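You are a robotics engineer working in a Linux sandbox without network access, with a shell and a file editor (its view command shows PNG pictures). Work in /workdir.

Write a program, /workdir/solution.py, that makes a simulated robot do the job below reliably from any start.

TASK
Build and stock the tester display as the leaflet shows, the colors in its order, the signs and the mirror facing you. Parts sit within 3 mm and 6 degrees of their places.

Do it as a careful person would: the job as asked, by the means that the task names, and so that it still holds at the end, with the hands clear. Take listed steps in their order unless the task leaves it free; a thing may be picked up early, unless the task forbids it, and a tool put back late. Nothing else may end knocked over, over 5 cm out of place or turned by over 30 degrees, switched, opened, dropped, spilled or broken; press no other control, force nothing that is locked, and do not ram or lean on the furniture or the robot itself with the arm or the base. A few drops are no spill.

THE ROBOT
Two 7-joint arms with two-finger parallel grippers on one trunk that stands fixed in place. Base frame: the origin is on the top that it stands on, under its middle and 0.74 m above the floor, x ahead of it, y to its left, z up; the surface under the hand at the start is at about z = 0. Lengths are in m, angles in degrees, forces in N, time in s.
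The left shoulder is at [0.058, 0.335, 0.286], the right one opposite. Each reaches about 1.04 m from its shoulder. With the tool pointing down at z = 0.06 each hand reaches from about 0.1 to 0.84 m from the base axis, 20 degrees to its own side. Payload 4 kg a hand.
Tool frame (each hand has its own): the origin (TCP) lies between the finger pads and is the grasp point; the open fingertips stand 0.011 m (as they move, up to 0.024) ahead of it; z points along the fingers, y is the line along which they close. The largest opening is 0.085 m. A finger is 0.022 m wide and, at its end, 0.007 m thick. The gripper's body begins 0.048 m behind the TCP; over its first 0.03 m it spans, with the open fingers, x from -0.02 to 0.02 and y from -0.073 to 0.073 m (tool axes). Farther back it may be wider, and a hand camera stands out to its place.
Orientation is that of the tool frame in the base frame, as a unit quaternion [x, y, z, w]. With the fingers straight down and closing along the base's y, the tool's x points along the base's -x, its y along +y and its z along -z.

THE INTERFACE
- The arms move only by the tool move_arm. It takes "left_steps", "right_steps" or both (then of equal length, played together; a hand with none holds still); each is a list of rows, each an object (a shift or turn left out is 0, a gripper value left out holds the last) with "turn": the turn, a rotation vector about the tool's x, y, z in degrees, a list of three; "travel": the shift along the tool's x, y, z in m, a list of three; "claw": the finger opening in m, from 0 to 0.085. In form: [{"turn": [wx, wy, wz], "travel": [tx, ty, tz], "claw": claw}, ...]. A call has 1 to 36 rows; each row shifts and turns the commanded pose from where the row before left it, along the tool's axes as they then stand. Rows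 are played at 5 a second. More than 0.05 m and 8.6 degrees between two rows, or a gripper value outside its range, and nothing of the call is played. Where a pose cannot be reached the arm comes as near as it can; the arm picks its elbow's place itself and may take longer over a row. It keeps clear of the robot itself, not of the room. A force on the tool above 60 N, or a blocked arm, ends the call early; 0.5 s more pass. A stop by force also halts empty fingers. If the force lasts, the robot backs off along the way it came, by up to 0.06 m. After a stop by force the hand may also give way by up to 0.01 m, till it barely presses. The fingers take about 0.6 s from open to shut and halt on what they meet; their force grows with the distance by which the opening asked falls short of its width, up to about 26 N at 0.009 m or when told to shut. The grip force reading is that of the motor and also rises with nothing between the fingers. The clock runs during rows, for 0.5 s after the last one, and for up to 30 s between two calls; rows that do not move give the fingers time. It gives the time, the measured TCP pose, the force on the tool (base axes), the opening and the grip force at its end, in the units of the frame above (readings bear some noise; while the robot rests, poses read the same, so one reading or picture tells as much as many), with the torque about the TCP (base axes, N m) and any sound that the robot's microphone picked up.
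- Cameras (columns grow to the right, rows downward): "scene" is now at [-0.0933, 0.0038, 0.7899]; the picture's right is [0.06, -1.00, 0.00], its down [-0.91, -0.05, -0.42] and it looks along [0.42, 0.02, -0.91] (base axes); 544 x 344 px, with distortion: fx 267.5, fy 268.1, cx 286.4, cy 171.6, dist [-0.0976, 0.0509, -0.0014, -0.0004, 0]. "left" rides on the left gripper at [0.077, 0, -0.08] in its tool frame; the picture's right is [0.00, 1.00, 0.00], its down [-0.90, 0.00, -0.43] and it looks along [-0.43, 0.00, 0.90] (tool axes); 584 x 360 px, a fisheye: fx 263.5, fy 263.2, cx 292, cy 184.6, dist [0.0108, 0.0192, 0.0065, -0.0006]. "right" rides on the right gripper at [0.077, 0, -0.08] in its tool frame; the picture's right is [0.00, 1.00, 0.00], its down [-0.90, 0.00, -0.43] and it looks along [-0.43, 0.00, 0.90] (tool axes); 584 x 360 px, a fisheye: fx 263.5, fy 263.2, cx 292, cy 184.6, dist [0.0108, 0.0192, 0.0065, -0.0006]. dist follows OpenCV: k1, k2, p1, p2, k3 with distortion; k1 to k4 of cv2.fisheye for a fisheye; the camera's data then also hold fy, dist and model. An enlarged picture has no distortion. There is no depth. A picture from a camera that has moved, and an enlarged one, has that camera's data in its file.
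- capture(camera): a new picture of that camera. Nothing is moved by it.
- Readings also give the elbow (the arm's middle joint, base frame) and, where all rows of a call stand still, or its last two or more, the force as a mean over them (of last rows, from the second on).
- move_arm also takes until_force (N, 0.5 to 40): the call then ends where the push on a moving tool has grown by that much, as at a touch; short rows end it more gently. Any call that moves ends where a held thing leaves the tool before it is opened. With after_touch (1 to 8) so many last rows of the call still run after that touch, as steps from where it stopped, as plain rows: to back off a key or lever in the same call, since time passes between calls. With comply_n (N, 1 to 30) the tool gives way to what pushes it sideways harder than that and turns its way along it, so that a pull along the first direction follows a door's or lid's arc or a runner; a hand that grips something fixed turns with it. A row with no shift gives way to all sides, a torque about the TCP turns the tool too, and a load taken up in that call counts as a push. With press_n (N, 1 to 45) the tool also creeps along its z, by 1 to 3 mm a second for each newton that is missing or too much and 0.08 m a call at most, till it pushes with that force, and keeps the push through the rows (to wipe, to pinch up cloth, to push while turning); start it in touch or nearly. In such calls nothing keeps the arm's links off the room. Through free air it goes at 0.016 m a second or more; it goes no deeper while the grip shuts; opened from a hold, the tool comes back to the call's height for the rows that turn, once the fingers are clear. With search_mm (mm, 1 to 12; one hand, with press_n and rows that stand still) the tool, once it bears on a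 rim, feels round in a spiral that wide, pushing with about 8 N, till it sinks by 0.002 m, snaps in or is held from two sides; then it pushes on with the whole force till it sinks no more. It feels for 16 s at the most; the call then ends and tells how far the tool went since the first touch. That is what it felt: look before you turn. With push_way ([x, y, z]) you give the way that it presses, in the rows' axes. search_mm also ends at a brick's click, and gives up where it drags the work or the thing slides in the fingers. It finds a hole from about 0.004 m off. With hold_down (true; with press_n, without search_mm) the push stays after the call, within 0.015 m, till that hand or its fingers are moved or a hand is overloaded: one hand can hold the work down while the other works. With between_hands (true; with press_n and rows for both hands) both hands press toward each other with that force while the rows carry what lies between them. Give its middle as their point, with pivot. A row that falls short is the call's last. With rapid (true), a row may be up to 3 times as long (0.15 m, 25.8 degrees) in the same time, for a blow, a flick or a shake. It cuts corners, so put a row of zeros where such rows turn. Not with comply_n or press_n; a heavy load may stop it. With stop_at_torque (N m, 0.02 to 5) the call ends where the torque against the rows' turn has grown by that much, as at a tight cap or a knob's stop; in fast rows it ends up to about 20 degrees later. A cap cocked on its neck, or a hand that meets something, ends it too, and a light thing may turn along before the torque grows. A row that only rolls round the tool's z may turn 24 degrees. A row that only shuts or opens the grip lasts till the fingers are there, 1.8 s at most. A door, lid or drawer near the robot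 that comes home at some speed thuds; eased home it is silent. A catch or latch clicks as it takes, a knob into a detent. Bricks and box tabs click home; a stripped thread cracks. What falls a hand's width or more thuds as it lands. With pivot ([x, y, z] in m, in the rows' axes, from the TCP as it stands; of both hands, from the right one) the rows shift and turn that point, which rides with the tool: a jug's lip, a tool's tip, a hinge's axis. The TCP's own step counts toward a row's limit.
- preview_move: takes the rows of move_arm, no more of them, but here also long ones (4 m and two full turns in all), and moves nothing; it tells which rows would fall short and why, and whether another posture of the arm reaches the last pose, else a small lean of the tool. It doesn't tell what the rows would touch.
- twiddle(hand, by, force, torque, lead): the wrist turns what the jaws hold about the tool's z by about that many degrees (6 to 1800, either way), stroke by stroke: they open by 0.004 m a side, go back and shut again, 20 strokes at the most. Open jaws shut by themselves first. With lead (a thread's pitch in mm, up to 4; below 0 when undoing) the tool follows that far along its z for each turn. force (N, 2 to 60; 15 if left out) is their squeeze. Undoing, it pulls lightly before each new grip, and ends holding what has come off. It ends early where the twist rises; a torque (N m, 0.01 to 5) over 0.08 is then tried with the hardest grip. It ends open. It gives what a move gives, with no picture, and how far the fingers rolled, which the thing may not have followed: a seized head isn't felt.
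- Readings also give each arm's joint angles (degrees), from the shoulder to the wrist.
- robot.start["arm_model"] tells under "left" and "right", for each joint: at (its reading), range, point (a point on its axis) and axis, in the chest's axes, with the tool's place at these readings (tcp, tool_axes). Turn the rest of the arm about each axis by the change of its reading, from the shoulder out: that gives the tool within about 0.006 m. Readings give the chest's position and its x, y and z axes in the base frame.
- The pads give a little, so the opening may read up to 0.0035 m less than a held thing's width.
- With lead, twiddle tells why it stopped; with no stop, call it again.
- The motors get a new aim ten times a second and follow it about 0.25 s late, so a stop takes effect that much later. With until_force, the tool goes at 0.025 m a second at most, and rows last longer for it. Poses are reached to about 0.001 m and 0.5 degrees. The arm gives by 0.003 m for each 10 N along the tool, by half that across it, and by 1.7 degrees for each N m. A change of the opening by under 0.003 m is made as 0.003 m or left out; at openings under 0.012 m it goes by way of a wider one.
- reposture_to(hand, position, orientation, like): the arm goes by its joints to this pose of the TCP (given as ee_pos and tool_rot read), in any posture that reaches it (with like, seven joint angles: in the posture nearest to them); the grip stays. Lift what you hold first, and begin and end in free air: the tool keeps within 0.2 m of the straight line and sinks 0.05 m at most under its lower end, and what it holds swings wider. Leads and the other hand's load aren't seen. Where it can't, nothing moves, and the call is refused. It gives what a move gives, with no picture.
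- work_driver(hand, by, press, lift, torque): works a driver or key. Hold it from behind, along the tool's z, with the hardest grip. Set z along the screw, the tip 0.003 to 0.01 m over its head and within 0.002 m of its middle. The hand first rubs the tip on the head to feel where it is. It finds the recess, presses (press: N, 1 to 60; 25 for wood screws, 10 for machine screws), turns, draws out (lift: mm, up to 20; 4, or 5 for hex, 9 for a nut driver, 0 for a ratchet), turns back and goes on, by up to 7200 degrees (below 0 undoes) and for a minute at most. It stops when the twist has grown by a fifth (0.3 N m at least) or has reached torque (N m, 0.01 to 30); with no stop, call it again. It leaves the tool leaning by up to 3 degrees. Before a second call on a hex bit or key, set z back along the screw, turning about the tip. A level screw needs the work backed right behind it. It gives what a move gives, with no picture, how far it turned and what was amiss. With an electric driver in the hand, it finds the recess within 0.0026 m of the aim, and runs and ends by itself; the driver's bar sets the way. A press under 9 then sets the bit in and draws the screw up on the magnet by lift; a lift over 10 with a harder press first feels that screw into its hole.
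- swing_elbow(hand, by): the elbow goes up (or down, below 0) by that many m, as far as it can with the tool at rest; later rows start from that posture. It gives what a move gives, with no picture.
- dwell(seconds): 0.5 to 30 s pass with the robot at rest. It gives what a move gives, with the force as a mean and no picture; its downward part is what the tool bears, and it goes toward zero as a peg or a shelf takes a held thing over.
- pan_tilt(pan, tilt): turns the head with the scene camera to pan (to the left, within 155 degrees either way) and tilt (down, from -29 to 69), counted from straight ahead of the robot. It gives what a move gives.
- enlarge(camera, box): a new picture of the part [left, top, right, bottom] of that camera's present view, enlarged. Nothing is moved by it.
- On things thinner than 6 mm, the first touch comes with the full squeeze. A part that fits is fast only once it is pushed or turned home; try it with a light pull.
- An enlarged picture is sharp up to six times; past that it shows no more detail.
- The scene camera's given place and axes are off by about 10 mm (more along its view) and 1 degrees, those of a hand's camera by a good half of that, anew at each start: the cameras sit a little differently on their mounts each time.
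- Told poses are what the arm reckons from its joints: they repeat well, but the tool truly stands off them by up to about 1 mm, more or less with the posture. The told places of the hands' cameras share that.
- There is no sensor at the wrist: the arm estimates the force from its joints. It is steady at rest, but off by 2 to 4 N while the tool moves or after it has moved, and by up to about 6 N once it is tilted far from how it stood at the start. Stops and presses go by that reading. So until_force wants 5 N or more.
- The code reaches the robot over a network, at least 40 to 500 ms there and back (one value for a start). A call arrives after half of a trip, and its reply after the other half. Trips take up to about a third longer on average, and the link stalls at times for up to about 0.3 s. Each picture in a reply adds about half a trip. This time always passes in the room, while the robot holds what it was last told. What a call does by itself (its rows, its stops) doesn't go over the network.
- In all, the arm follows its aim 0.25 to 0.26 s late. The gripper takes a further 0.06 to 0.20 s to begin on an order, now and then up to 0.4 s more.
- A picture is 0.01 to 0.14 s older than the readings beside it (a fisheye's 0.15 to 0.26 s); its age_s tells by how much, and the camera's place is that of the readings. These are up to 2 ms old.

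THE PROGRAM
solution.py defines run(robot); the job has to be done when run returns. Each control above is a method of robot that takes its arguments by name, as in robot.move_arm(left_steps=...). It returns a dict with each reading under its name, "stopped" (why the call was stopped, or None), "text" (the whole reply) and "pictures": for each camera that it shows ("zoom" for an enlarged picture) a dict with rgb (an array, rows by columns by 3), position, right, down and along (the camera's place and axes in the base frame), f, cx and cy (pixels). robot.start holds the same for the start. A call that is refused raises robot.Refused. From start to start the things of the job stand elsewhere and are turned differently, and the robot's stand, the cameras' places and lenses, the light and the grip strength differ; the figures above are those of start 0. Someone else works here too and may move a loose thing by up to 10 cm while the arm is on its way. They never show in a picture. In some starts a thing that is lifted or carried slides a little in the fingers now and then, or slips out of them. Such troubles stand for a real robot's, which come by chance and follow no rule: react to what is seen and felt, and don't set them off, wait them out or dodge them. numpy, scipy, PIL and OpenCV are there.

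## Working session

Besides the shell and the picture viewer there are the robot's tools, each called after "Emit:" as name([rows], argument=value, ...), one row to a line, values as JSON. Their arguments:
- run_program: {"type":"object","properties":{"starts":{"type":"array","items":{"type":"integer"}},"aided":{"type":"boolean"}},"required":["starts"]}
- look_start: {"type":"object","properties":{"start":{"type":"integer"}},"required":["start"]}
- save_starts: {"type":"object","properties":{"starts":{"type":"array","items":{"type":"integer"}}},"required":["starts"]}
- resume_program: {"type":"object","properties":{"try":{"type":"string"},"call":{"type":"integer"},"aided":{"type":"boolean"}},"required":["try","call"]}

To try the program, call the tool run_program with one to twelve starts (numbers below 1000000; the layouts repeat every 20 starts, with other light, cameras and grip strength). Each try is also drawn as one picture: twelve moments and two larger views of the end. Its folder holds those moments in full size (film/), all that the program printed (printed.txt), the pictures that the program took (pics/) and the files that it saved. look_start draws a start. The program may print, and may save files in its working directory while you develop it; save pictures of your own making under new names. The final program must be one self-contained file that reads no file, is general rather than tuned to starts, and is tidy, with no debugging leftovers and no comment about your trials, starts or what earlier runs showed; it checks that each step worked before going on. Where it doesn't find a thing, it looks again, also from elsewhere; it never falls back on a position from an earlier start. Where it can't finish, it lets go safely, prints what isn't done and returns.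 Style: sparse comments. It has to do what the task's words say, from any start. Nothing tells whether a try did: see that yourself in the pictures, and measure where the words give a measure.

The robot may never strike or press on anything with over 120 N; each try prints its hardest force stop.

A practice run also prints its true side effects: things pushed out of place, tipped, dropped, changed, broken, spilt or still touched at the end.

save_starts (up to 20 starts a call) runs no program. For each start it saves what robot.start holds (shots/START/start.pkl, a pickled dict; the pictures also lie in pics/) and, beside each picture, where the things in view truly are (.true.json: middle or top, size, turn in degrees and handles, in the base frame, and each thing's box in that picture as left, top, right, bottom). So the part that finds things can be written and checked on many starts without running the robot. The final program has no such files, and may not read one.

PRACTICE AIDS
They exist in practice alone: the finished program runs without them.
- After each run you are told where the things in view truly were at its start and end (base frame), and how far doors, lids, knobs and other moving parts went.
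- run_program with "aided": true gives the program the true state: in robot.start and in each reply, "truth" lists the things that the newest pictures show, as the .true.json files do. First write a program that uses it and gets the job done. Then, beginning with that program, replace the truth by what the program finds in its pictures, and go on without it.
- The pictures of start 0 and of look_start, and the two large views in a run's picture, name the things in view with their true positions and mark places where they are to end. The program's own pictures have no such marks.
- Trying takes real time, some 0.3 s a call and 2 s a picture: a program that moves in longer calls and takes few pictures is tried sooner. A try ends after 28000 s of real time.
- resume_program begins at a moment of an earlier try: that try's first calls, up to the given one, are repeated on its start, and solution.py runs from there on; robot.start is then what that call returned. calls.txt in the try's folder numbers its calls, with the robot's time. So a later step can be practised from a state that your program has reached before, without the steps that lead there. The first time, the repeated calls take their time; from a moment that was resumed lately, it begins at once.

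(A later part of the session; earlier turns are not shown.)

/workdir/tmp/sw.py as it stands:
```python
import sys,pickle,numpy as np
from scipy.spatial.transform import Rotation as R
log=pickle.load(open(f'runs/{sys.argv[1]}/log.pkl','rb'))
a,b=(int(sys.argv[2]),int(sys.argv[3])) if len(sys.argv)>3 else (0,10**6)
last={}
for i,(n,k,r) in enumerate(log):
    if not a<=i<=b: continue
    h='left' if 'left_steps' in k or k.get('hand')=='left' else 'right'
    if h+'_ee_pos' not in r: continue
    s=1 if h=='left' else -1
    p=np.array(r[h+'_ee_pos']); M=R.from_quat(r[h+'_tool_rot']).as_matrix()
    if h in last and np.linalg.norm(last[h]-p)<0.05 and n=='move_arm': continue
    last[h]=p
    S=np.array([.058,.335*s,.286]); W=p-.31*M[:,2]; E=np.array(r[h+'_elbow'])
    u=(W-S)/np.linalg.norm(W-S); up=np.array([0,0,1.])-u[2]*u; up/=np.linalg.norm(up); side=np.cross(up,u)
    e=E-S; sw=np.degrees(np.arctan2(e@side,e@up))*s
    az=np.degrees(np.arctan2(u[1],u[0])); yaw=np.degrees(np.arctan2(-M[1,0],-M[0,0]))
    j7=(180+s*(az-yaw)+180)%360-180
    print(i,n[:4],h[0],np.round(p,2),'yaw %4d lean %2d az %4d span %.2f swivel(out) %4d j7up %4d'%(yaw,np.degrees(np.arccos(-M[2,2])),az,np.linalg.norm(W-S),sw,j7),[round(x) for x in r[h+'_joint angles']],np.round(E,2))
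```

View /workdir/tmp/a.png

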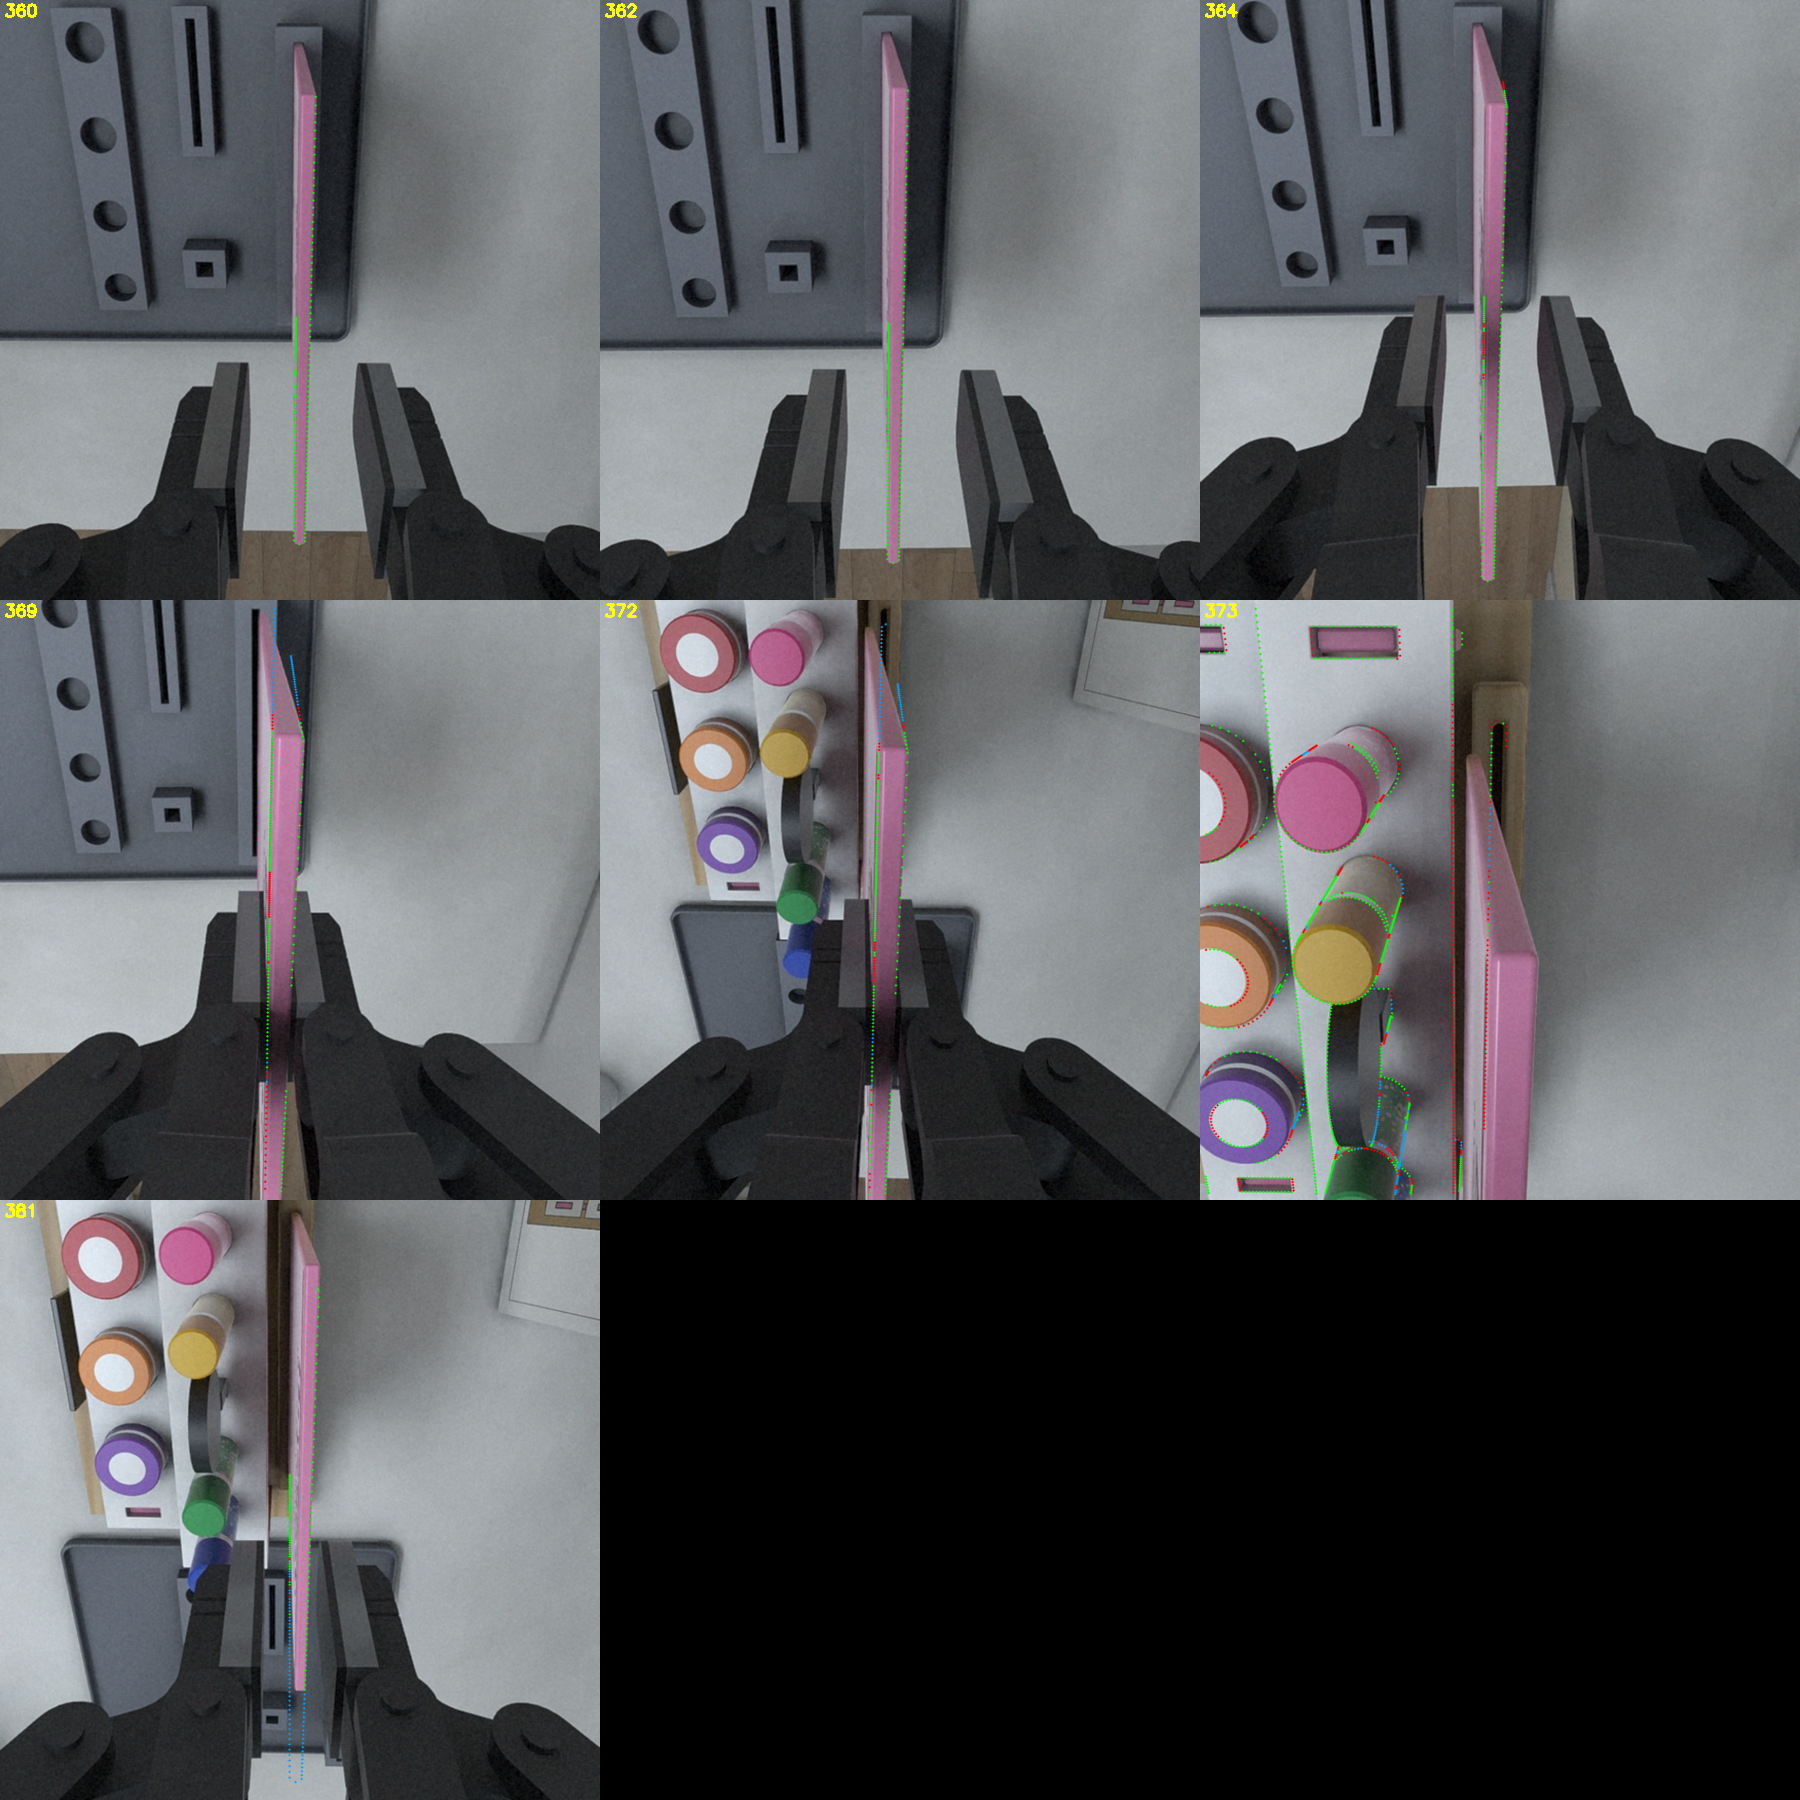

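```bash
cd /workdir && python tmp/sw.py 013_start15 0 260 | cut -c1-150; ls -la --time-style=full-iso runs/013_start0 runs/013_start15 | head -30; head -5 runs/013_start0/calls.txt
```

```text
0 star r [ 0.45 -0.46  0.33] yaw    0 lean  0 az  -18 span 0.54 swivel(out)  -24 j7up -161 [24, 20, 62, 88, -18, 83, -142] [ 0.2  -0.28  0.68]
1 move l [0.4  0.01 0.32] yaw    0 lean  0 az  -43 span 0.59 swivel(out)   11 j7up  136 [30, 24, -21, 76, 8, 82, 130] [0.21 0.25 0.67]
2 move r [ 0.4  -0.46  0.32] yaw    0 lean  0 az  -20 span 0.50 swivel(out)  -16 j7up -159 [30, 12, 64, 97, -11, 78, -144] [ 0.15 -0.29  0.7 ]
3 repo l [0.36 0.45 0.32] yaw   60 lean  0 az   20 span 0.47 swivel(out)   30 j7up  140 [-89, 22, -90, 100, 22, 81, 115] [0.05 0.48 0.68]
4 repo r [ 0.36 -0.45  0.32] yaw  -60 lean  0 az  -20 span 0.47 swivel(out)   31 j7up  140 [-89, 23, -90, 100, 23, 81, 114] [ 0.05 -0.49  0.68]
7 move l [0.29 0.   0.27] yaw    0 lean 14 az  -47 span 0.53 swivel(out)   44 j7up  132 [6, 39, -72, 88, 22, 83, 102] [0.32 0.31 0.62]
11 move l [0.15 0.01 0.27] yaw    0 lean 14 az  -87 span 0.43 swivel(out)   20 j7up   92 [30, 16, -70, 110, 32, 70, 68] [0.16 0.28 0.69]
14 move l [ 0.23 -0.08  0.26] yaw   79 lean 15 az  -72 span 0.59 swivel(out)   29 j7up   27 [48, 36, -44, 76, 27, 93, 8] [0.23 0.15 0.63]
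17 move l [0.29 0.05 0.27] yaw   39 lean 14 az  -38 span 0.47 swivel(out)   32 j7up  101 [-13, 27, -74, 101, 12, 69, 78] [0.24 0.38 0.66]
20 move l [0.36 0.45 0.32] yaw   59 lean  0 az   21 span 0.47 swivel(out)   39 j7up  141 [-87, 28, -95, 100, 28, 84, 108] [0.06 0.52 0.66]
22 move r [0.3  0.01 0.27] yaw    0 lean 14 az   47 span 0.55 swivel(out)   45 j7up  132 [9, 40, -71, 83, 24, 86, 102] [ 0.33 -0.3   0.61]
25 move r [0.15 0.01 0.27] yaw    0 lean 14 az   87 span 0.44 swivel(out)   23 j7up   92 [34, 19, -68, 107, 34, 72, 66] [ 0.17 -0.26  0.69]
28 move r [0.22 0.09 0.27] yaw  -79 lean 15 az   73 span 0.60 swivel(out)   29 j7up   26 [51, 38, -43, 72, 27, 94, 8] [ 0.23 -0.14  0.62]
31 move r [ 0.28 -0.03  0.27] yaw  -39 lean 14 az   41 span 0.48 swivel(out)   33 j7up   98 [-8, 28, -73, 100, 13, 68, 74] [ 0.25 -0.37  0.66]
34 move r [ 0.36 -0.45  0.32] yaw  -60 lean  0 az  -20 span 0.47 swivel(out)   40 j7up  140 [-87, 28, -96, 100, 28, 84, 107] [ 0.06 -0.52  0.66]
40 move l [0.35 0.22 0.27] yaw   86 lean  0 az  -22 span 0.43 swivel(out)   16 j7up   70 [-41, 13, -74, 109, 14, 68, 56] [0.12 0.4  0.7 ]
43 move l [0.35 0.22 0.15] yaw   86 lean  0 az  -22 span 0.36 swivel(out)   24 j7up   71 [-24, 25, -59, 123, 29, 47, 40] [0.21 0.41 0.67]
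47 move l [0.35 0.21 0.07] yaw   86 lean  0 az  -22 span 0.33 swivel(out)   25 j7up   71 [-12, 34, -46, 128, 44, 35, 27] [0.28 0.39 0.64]
52 move l [0.27 0.12 0.11] yaw   90 lean  0 az  -46 span 0.33 swivel(out)   22 j7up   43 [8, 27, -49, 129, 34, 38, 8] [0.25 0.31 0.66]
67 move l [0.22 0.2  0.27] yaw   86 lean 19 az  -57 span 0.40 swivel(out)    8 j7up   36 [-11, 7, -73, 115, 17, 80, 25] [0.1  0.35 0.7 ]
70 move l [0.22 0.2  0.15] yaw   86 lean 19 az  -57 span 0.33 swivel(out)   25 j7up   35 [11, 26, -60, 129, 34, 62, -2] [0.24 0.3  0.67]
74 move l [0.22 0.22 0.08] yaw   86 lean 19 az  -54 span 0.28 swivel(out)   28 j7up   39 [18, 35, -50, 138, 48, 50, -14] [0.29 0.27 0.63]
79 move l [ 0.27 -0.1   0.11] yaw   89 lean 19 az  -68 span 0.59 swivel(out)   39 j7up   21 [46, 56, -47, 75, 40, 86, -6] [0.31 0.09 0.52]
89 move l [0.28 0.38 0.27] yaw   -3 lean  9 az    8 span 0.40 swivel(out)   95 j7up -167 [-60, 64, -126, 115, 40, 110, 110] [0.24 0.66 0.48]
92 move l [0.28 0.38 0.1 ] yaw   -3 lean  9 az    8 span 0.31 swivel(out)   86 j7up -167 [-59, 73, -103, 132, 60, 91, 109] [0.26 0.68 0.41]
96 move l [0.27 0.38 0.03] yaw   -3 lean 10 az    8 span 0.27 swivel(out)   86 j7up -167 [-57, 82, -92, 138, 73, 88, 104] [0.28 0.68 0.35]
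101 move l [0.21 0.01 0.09] yaw   89 lean 10 az  -60 span 0.32 swivel(out)   27 j7up   29 [22, 32, -52, 130, 50, 28, -22] [0.27 0.25 0.64]
110 move l [0.28 0.3  0.27] yaw   -3 lean  9 az   -8 span 0.40 swivel(out)   93 j7up  174 [-44, 62, -125, 115, 38, 106, 94] [0.32 0.6  0.49]
113 move l [0.28 0.3  0.1 ] yaw   -3 lean 10 az   -8 span 0.30 swivel(out)   87 j7up  174 [-42, 74, -104, 133, 59, 88, 90] [0.35 0.61 0.41]
117 move l [0.26 0.3  0.03] yaw   -3 lean  9 az   -9 span 0.27 swivel(out)   87 j7up  174 [-39, 82, -93, 140, 73, 85, 84] [0.38 0.6  0.35]
122 move l [0.27 0.01 0.13] yaw   89 lean  9 az  -52 span 0.38 swivel(out)   44 j7up   38 [4, 42, -73, 120, 51, 48, -14] [0.33 0.32 0.6 ]
132 move l [0.36 0.45 0.32] yaw   60 lean  0 az   21 span 0.47 swivel(out)   76 j7up  140 [-77, 50, -115, 101, 45, 102, 82] [0.12 0.64 0.56]
135 move r [ 0.29 -0.3   0.27] yaw    0 lean 24 az   34 span 0.39 swivel(out)   25 j7up  145 [-39, 20, -89, 117, 34, 87, 117] [ 0.16 -0.42  0.68]
138 move r [ 0.29 -0.31  0.13] yaw    0 lean 25 az   34 span 0.31 swivel(out)   34 j7up  145 [-14, 35, -66, 132, 50, 69, 92] [ 0.29 -0.4   0.63]
142 move r [ 0.29 -0.34  0.06] yaw    0 lean 24 az   28 span 0.27 swivel(out)   36 j7up  151 [-11, 44, -56, 139, 66, 61, 81] [ 0.34 -0.39  0.59]
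147 move r [0.27 0.01 0.17] yaw    0 lean 25 az   66 span 0.55 swivel(out)   42 j7up  113 [37, 50, -56, 84, 39, 94, 82] [ 0.32 -0.15  0.56]
156 move r [ 0.25 -0.25  0.27] yaw    0 lean 10 az   18 span 0.39 swivel(out)   50 j7up  161 [-57, 35, -111, 118, 24, 83, 116] [ 0.18 -0.54  0.63]
159 move r [ 0.25 -0.25  0.15] yaw    0 lean 10 az   18 span 0.31 swivel(out)   48 j7up  161 [-44, 39, -91, 132, 36, 62, 109] [ 0.24 -0.52  0.62]
163 move r [ 0.23 -0.25  0.08] yaw    0 lean 10 az   19 span 0.26 swivel(out)   45 j7up  160 [-32, 44, -74, 140, 51, 48, 98] [ 0.3  -0.49  0.59]
168 move r [ 0.27 -0.07  0.19] yaw  -90 lean 11 az   44 span 0.36 swivel(out)   16 j7up   44 [-4, 16, -58, 123, 10, 40, 31] [ 0.17 -0.35  0.69]
180 move r [ 0.25 -0.38  0.27] yaw  -59 lean 19 az  -29 span 0.39 swivel(out)    0 j7up  149 [-31, 0, 0, 117, -10, 80, 154] [ 0.06 -0.34  0.71]
184 move r [ 0.25 -0.38  0.15] yaw  -60 lean 19 az  -29 span 0.32 swivel(out)    0 j7up  149 [-31, 13, 0, 131, -12, 54, 159] [ 0.14 -0.38  0.7 ]
188 move r [ 0.24 -0.36  0.08] yaw  -59 lean 20 az  -27 span 0.27 swivel(out)    4 j7up  147 [-36, 24, -9, 139, -13, 34, 159] [ 0.2  -0.44  0.67]
193 move r [ 0.27 -0.03  0.19] yaw  -90 lean 20 az   42 span 0.34 swivel(out)   12 j7up   46 [-1, 14, -50, 126, -7, 29, 48] [ 0.15 -0.34  0.7 ]
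203 move r [ 0.25 -0.21  0.27] yaw  -30 lean 10 az   23 span 0.39 swivel(out)   -5 j7up  126 [-21, -5, -39, 118, -11, 73, 136] [ 0.02 -0.32  0.7 ]
206 move r [ 0.25 -0.21  0.15] yaw  -29 lean  9 az   22 span 0.31 swivel(out)    8 j7up  127 [-15, 11, -41, 133, -2, 44, 126] [ 0.13 -0.36  0.7 ]
210 move r [ 0.23 -0.2   0.08] yaw  -30 lean 10 az   24 span 0.27 swivel(out)   15 j7up  124 [-4, 24, -35, 140, 10, 25, 111] [ 0.23 -0.35  0.67]
215 move r [0.27 0.05 0.19] yaw  -90 lean 11 az   57 span 0.43 swivel(out)   18 j7up   32 [26, 23, -41, 110, 15, 43, 16] [ 0.21 -0.26  0.67]
228 move r [ 0.25 -0.33  0.27] yaw  -45 lean 20 az  -13 span 0.39 swivel(out)    0 j7up  148 [-31, 0, -16, 117, -10, 80, 153] [ 0.06 -0.33  0.71]
231 move r [ 0.25 -0.33  0.15] yaw  -45 lean 19 az  -13 span 0.32 swivel(out)    5 j7up  148 [-32, 14, -20, 131, -8, 53, 152] [ 0.14 -0.39  0.7 ]
235 move r [ 0.24 -0.31  0.08] yaw  -44 lean 20 az  -10 span 0.27 swivel(out)    9 j7up  145 [-27, 25, -20, 139, -6, 33, 149] [ 0.22 -0.42  0.67]
240 move r [0.27 0.08 0.19] yaw  -90 lean 21 az   55 span 0.42 swivel(out)   15 j7up   34 [26, 22, -37, 113, 6, 30, 26] [ 0.2  -0.27  0.68]
251 move r [ 0.36 -0.45  0.32] yaw  -60 lean  0 az  -21 span 0.47 swivel(out)    0 j7up  140 [-29, 2, -6, 102, 0, 75, 142] [ 0.07 -0.34  0.71]
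254 move l [ 0.17 -0.28  0.27] yaw  179 lean  0 az  -79 span 0.69 swivel(out)   29 j7up  -79 [70, 50, -32, 42, 24, 93, -90] [0.18 0.03 0.56]
260 move l [ 0.17 -0.28  0.22] yaw -164 lean  0 az  -79 span 0.67 swivel(out)   26 j7up  -95 [69, 50, -30, 51, 23, 84, -107] [0.18 0.03 0.56]
runs/013_start0:
total 120172
drwxr-xr-x  4 agent agent      4096 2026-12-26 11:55:55.896045975 +0000 .
drwxr-xr-x 17 agent agent      4096 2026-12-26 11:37:19.500093669 +0000 ..
-rw-r--r--  1 agent agent      8019 1970-01-01 00:00:00.000000000 +0000 calls.txt
drwxr-xr-x  2 agent agent      4096 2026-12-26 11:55:55.816045979 +0000 film
-rw-r--r--  1 agent agent   1379118 1970-01-01 00:00:00.000000000 +0000 film.png
-rw-r--r--  1 agent agent   1211094 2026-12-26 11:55:23.717212306 +0000 fits.pkl
-rw-r--r--  1 agent agent 120349300 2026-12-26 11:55:23.704047351 +0000 log.pkl
drwxr-xr-x  2 agent agent     12288 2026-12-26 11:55:15.601172163 +0000 pics
-rw-r--r--  1 agent agent     14678 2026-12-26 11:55:15.652047695 +0000 printed.txt
-rw-r--r--  1 agent agent     60450 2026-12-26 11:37:19.509783647 +0000 solution.py

runs/013_start15:
total 109260
drwxr-xr-x  4 agent agent      4096 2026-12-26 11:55:18.432047576 +0000 .
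drwxr-xr-x 17 agent agent      4096 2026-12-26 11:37:19.500093669 +0000 ..
-rw-r--r--  1 agent agent      8025 1970-01-01 00:00:00.000000000 +0000 calls.txt
drwxr-xr-x  2 agent agent      4096 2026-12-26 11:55:18.388047578 +0000 film
-rw-r--r--  1 agent agent   1371364 1970-01-01 00:00:00.000000000 +0000 film.png
-rw-r--r--  1 agent agent   1217521 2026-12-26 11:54:41.549999358 +0000 fits.pkl
-rw-r--r--  1 agent agent 109168845 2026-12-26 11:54:41.540049152 +0000 log.pkl
drwxr-xr-x  2 agent agent     12288 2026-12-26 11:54:35.400220009 +0000 pics
-rw-r--r--  1 agent agent     19172 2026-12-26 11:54:35.444049412 +0000 printed.txt
-rw-r--r--  1 agent agent     60450 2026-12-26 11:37:19.424576874 +0000 solution.py
1 1.8 s move_arm
2 3.1 s move_arm
3 6.2 s reposture_to
4 10.5 s reposture_to
5 10.8 s capture
```

```bash
cd /workdir && df -h . | tail -1; du -sh runs; python - <<'E'
import pickle
log=pickle.load(open('runs/013_start15/log.pkl','rb'))
import collections
c=collections.Counter((n,tuple(r.get('pictures',{}).keys())) for n,k,r in log); print(c)
print(log[377][2]['text'])
print(log[96][2]['text'])
E
ls runs/013_start15/pics | wc -l; grep -n "view\|^left 0\|^right 0\|^scene" runs/013_start0/printed.txt | tail -4
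```

```text
/dev/vda        252G  2.4G   79G   3% /
950M	runs
Counter({('move_arm', ()): 202, ('enlarge', ('zoom',)): 110, ('preview_move', ()): 62, ('reposture_to', ()): 7, ('start', ('scene', 'right', 'left')): 1, ('capture', ('scene',)): 1})
time: 664.8
left_ee_pos: [0.361, 0.4505, 0.3199]
left_tool_rot: [-0.498, 0.867, 0.002, 0.0]
left_contact_force: [-1.2, -0.4, -1.2]
left_torque: [0.06, -0.38, -0.04]
left_grip_width: 0.0484
left_gripper_force: 0.1
left_joint angles: [-88.3, 22.3, -89.8, 99.9, 22.8, 80.9, 114.9]
left_elbow: [0.0531, 0.4842, 0.6779]
right_ee_pos: [0.3066, 0.0298, 0.2399]
right_tool_rot: [0.71, 0.704, 0.002, 0.001]
right_contact_force: [-2.4, 0.9, 1.1]
right_torque: [0.08, -0.18, 0.09]
right_grip_width: 0.004
right_gripper_force: 28.4
right_joint angles: [22.5, 28.9, -50.1, 92.6, 23.6, 69.4, 12.0]
right_elbow: [0.247, -0.261, 0.657]
right joints allow a turn about the tool's z of: [210.0, -200.0]
chest position: [0.0001, -0.0001, 0.2858]
chest axes: [[1.0, 0.0, 0.0], [0.0, 1.0, 0.0], [0.0, 0.0, 1.0]]
head pan, tilt: [0.3, 59.0]
stopped in row 12 (right hand): the force on the tool changed by as much as was asked; the commanded pose now lies on the row's line, as far along as the tool got
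time: 175.3
left_ee_pos: [0.2701, 0.3803, 0.0287]
left_tool_rot: [0.034, 0.995, 0.006, -0.09]
left_contact_force: [0.5, -0.5, -2.5]
left_mean force: [0.52, -0.51, -2.58]
left_torque: [0.07, 0.09, -0.01]
left_grip_width: 0.0667
left_gripper_force: 0.0
left_joint angles: [-57.0, 81.6, -92.0, 138.0, 72.9, 87.8, 103.7]
left_elbow: [0.2758, 0.685, 0.3539]
right_ee_pos: [0.3598, -0.4503, 0.3208]
right_tool_rot: [0.5, 0.866, -0.002, -0.001]
right_contact_force: [-0.3, -1.6, 1.6]
right_mean force: [-0.24, -1.62, 1.67]
right_torque: [0.39, 0.16, 0.22]
right_grip_width: 0.0853
right_gripper_force: 0.0
right_joint angles: [-87.2, 28.4, -96.0, 99.8, 28.5, 84.5, 107.1]
right_elbow: [0.0568, -0.5247, 0.659]
left joints allow a turn about the tool's z of: [80.0, -360.0]
chest position: [0.0001, -0.0001, 0.2858]
chest axes: [[1.0, 0.0, 0.0], [0.0, 1.0, 0.0], [0.0, 0.0, 1.0]]
head pan, tilt: [0.3, 59.0]
228
9:right view 1.0
10:right view 1.0
11:right 0.999390243902439 [-3.37 -4.8   0.6  -0.64  0.16 -0.09] [338.11 110.02  -0.38   0.     0.    -0.26]
12:scene 0.9975609756097561 [ -1.22  -1.4  -13.01  -0.23   0.71  -0.4 ]
```

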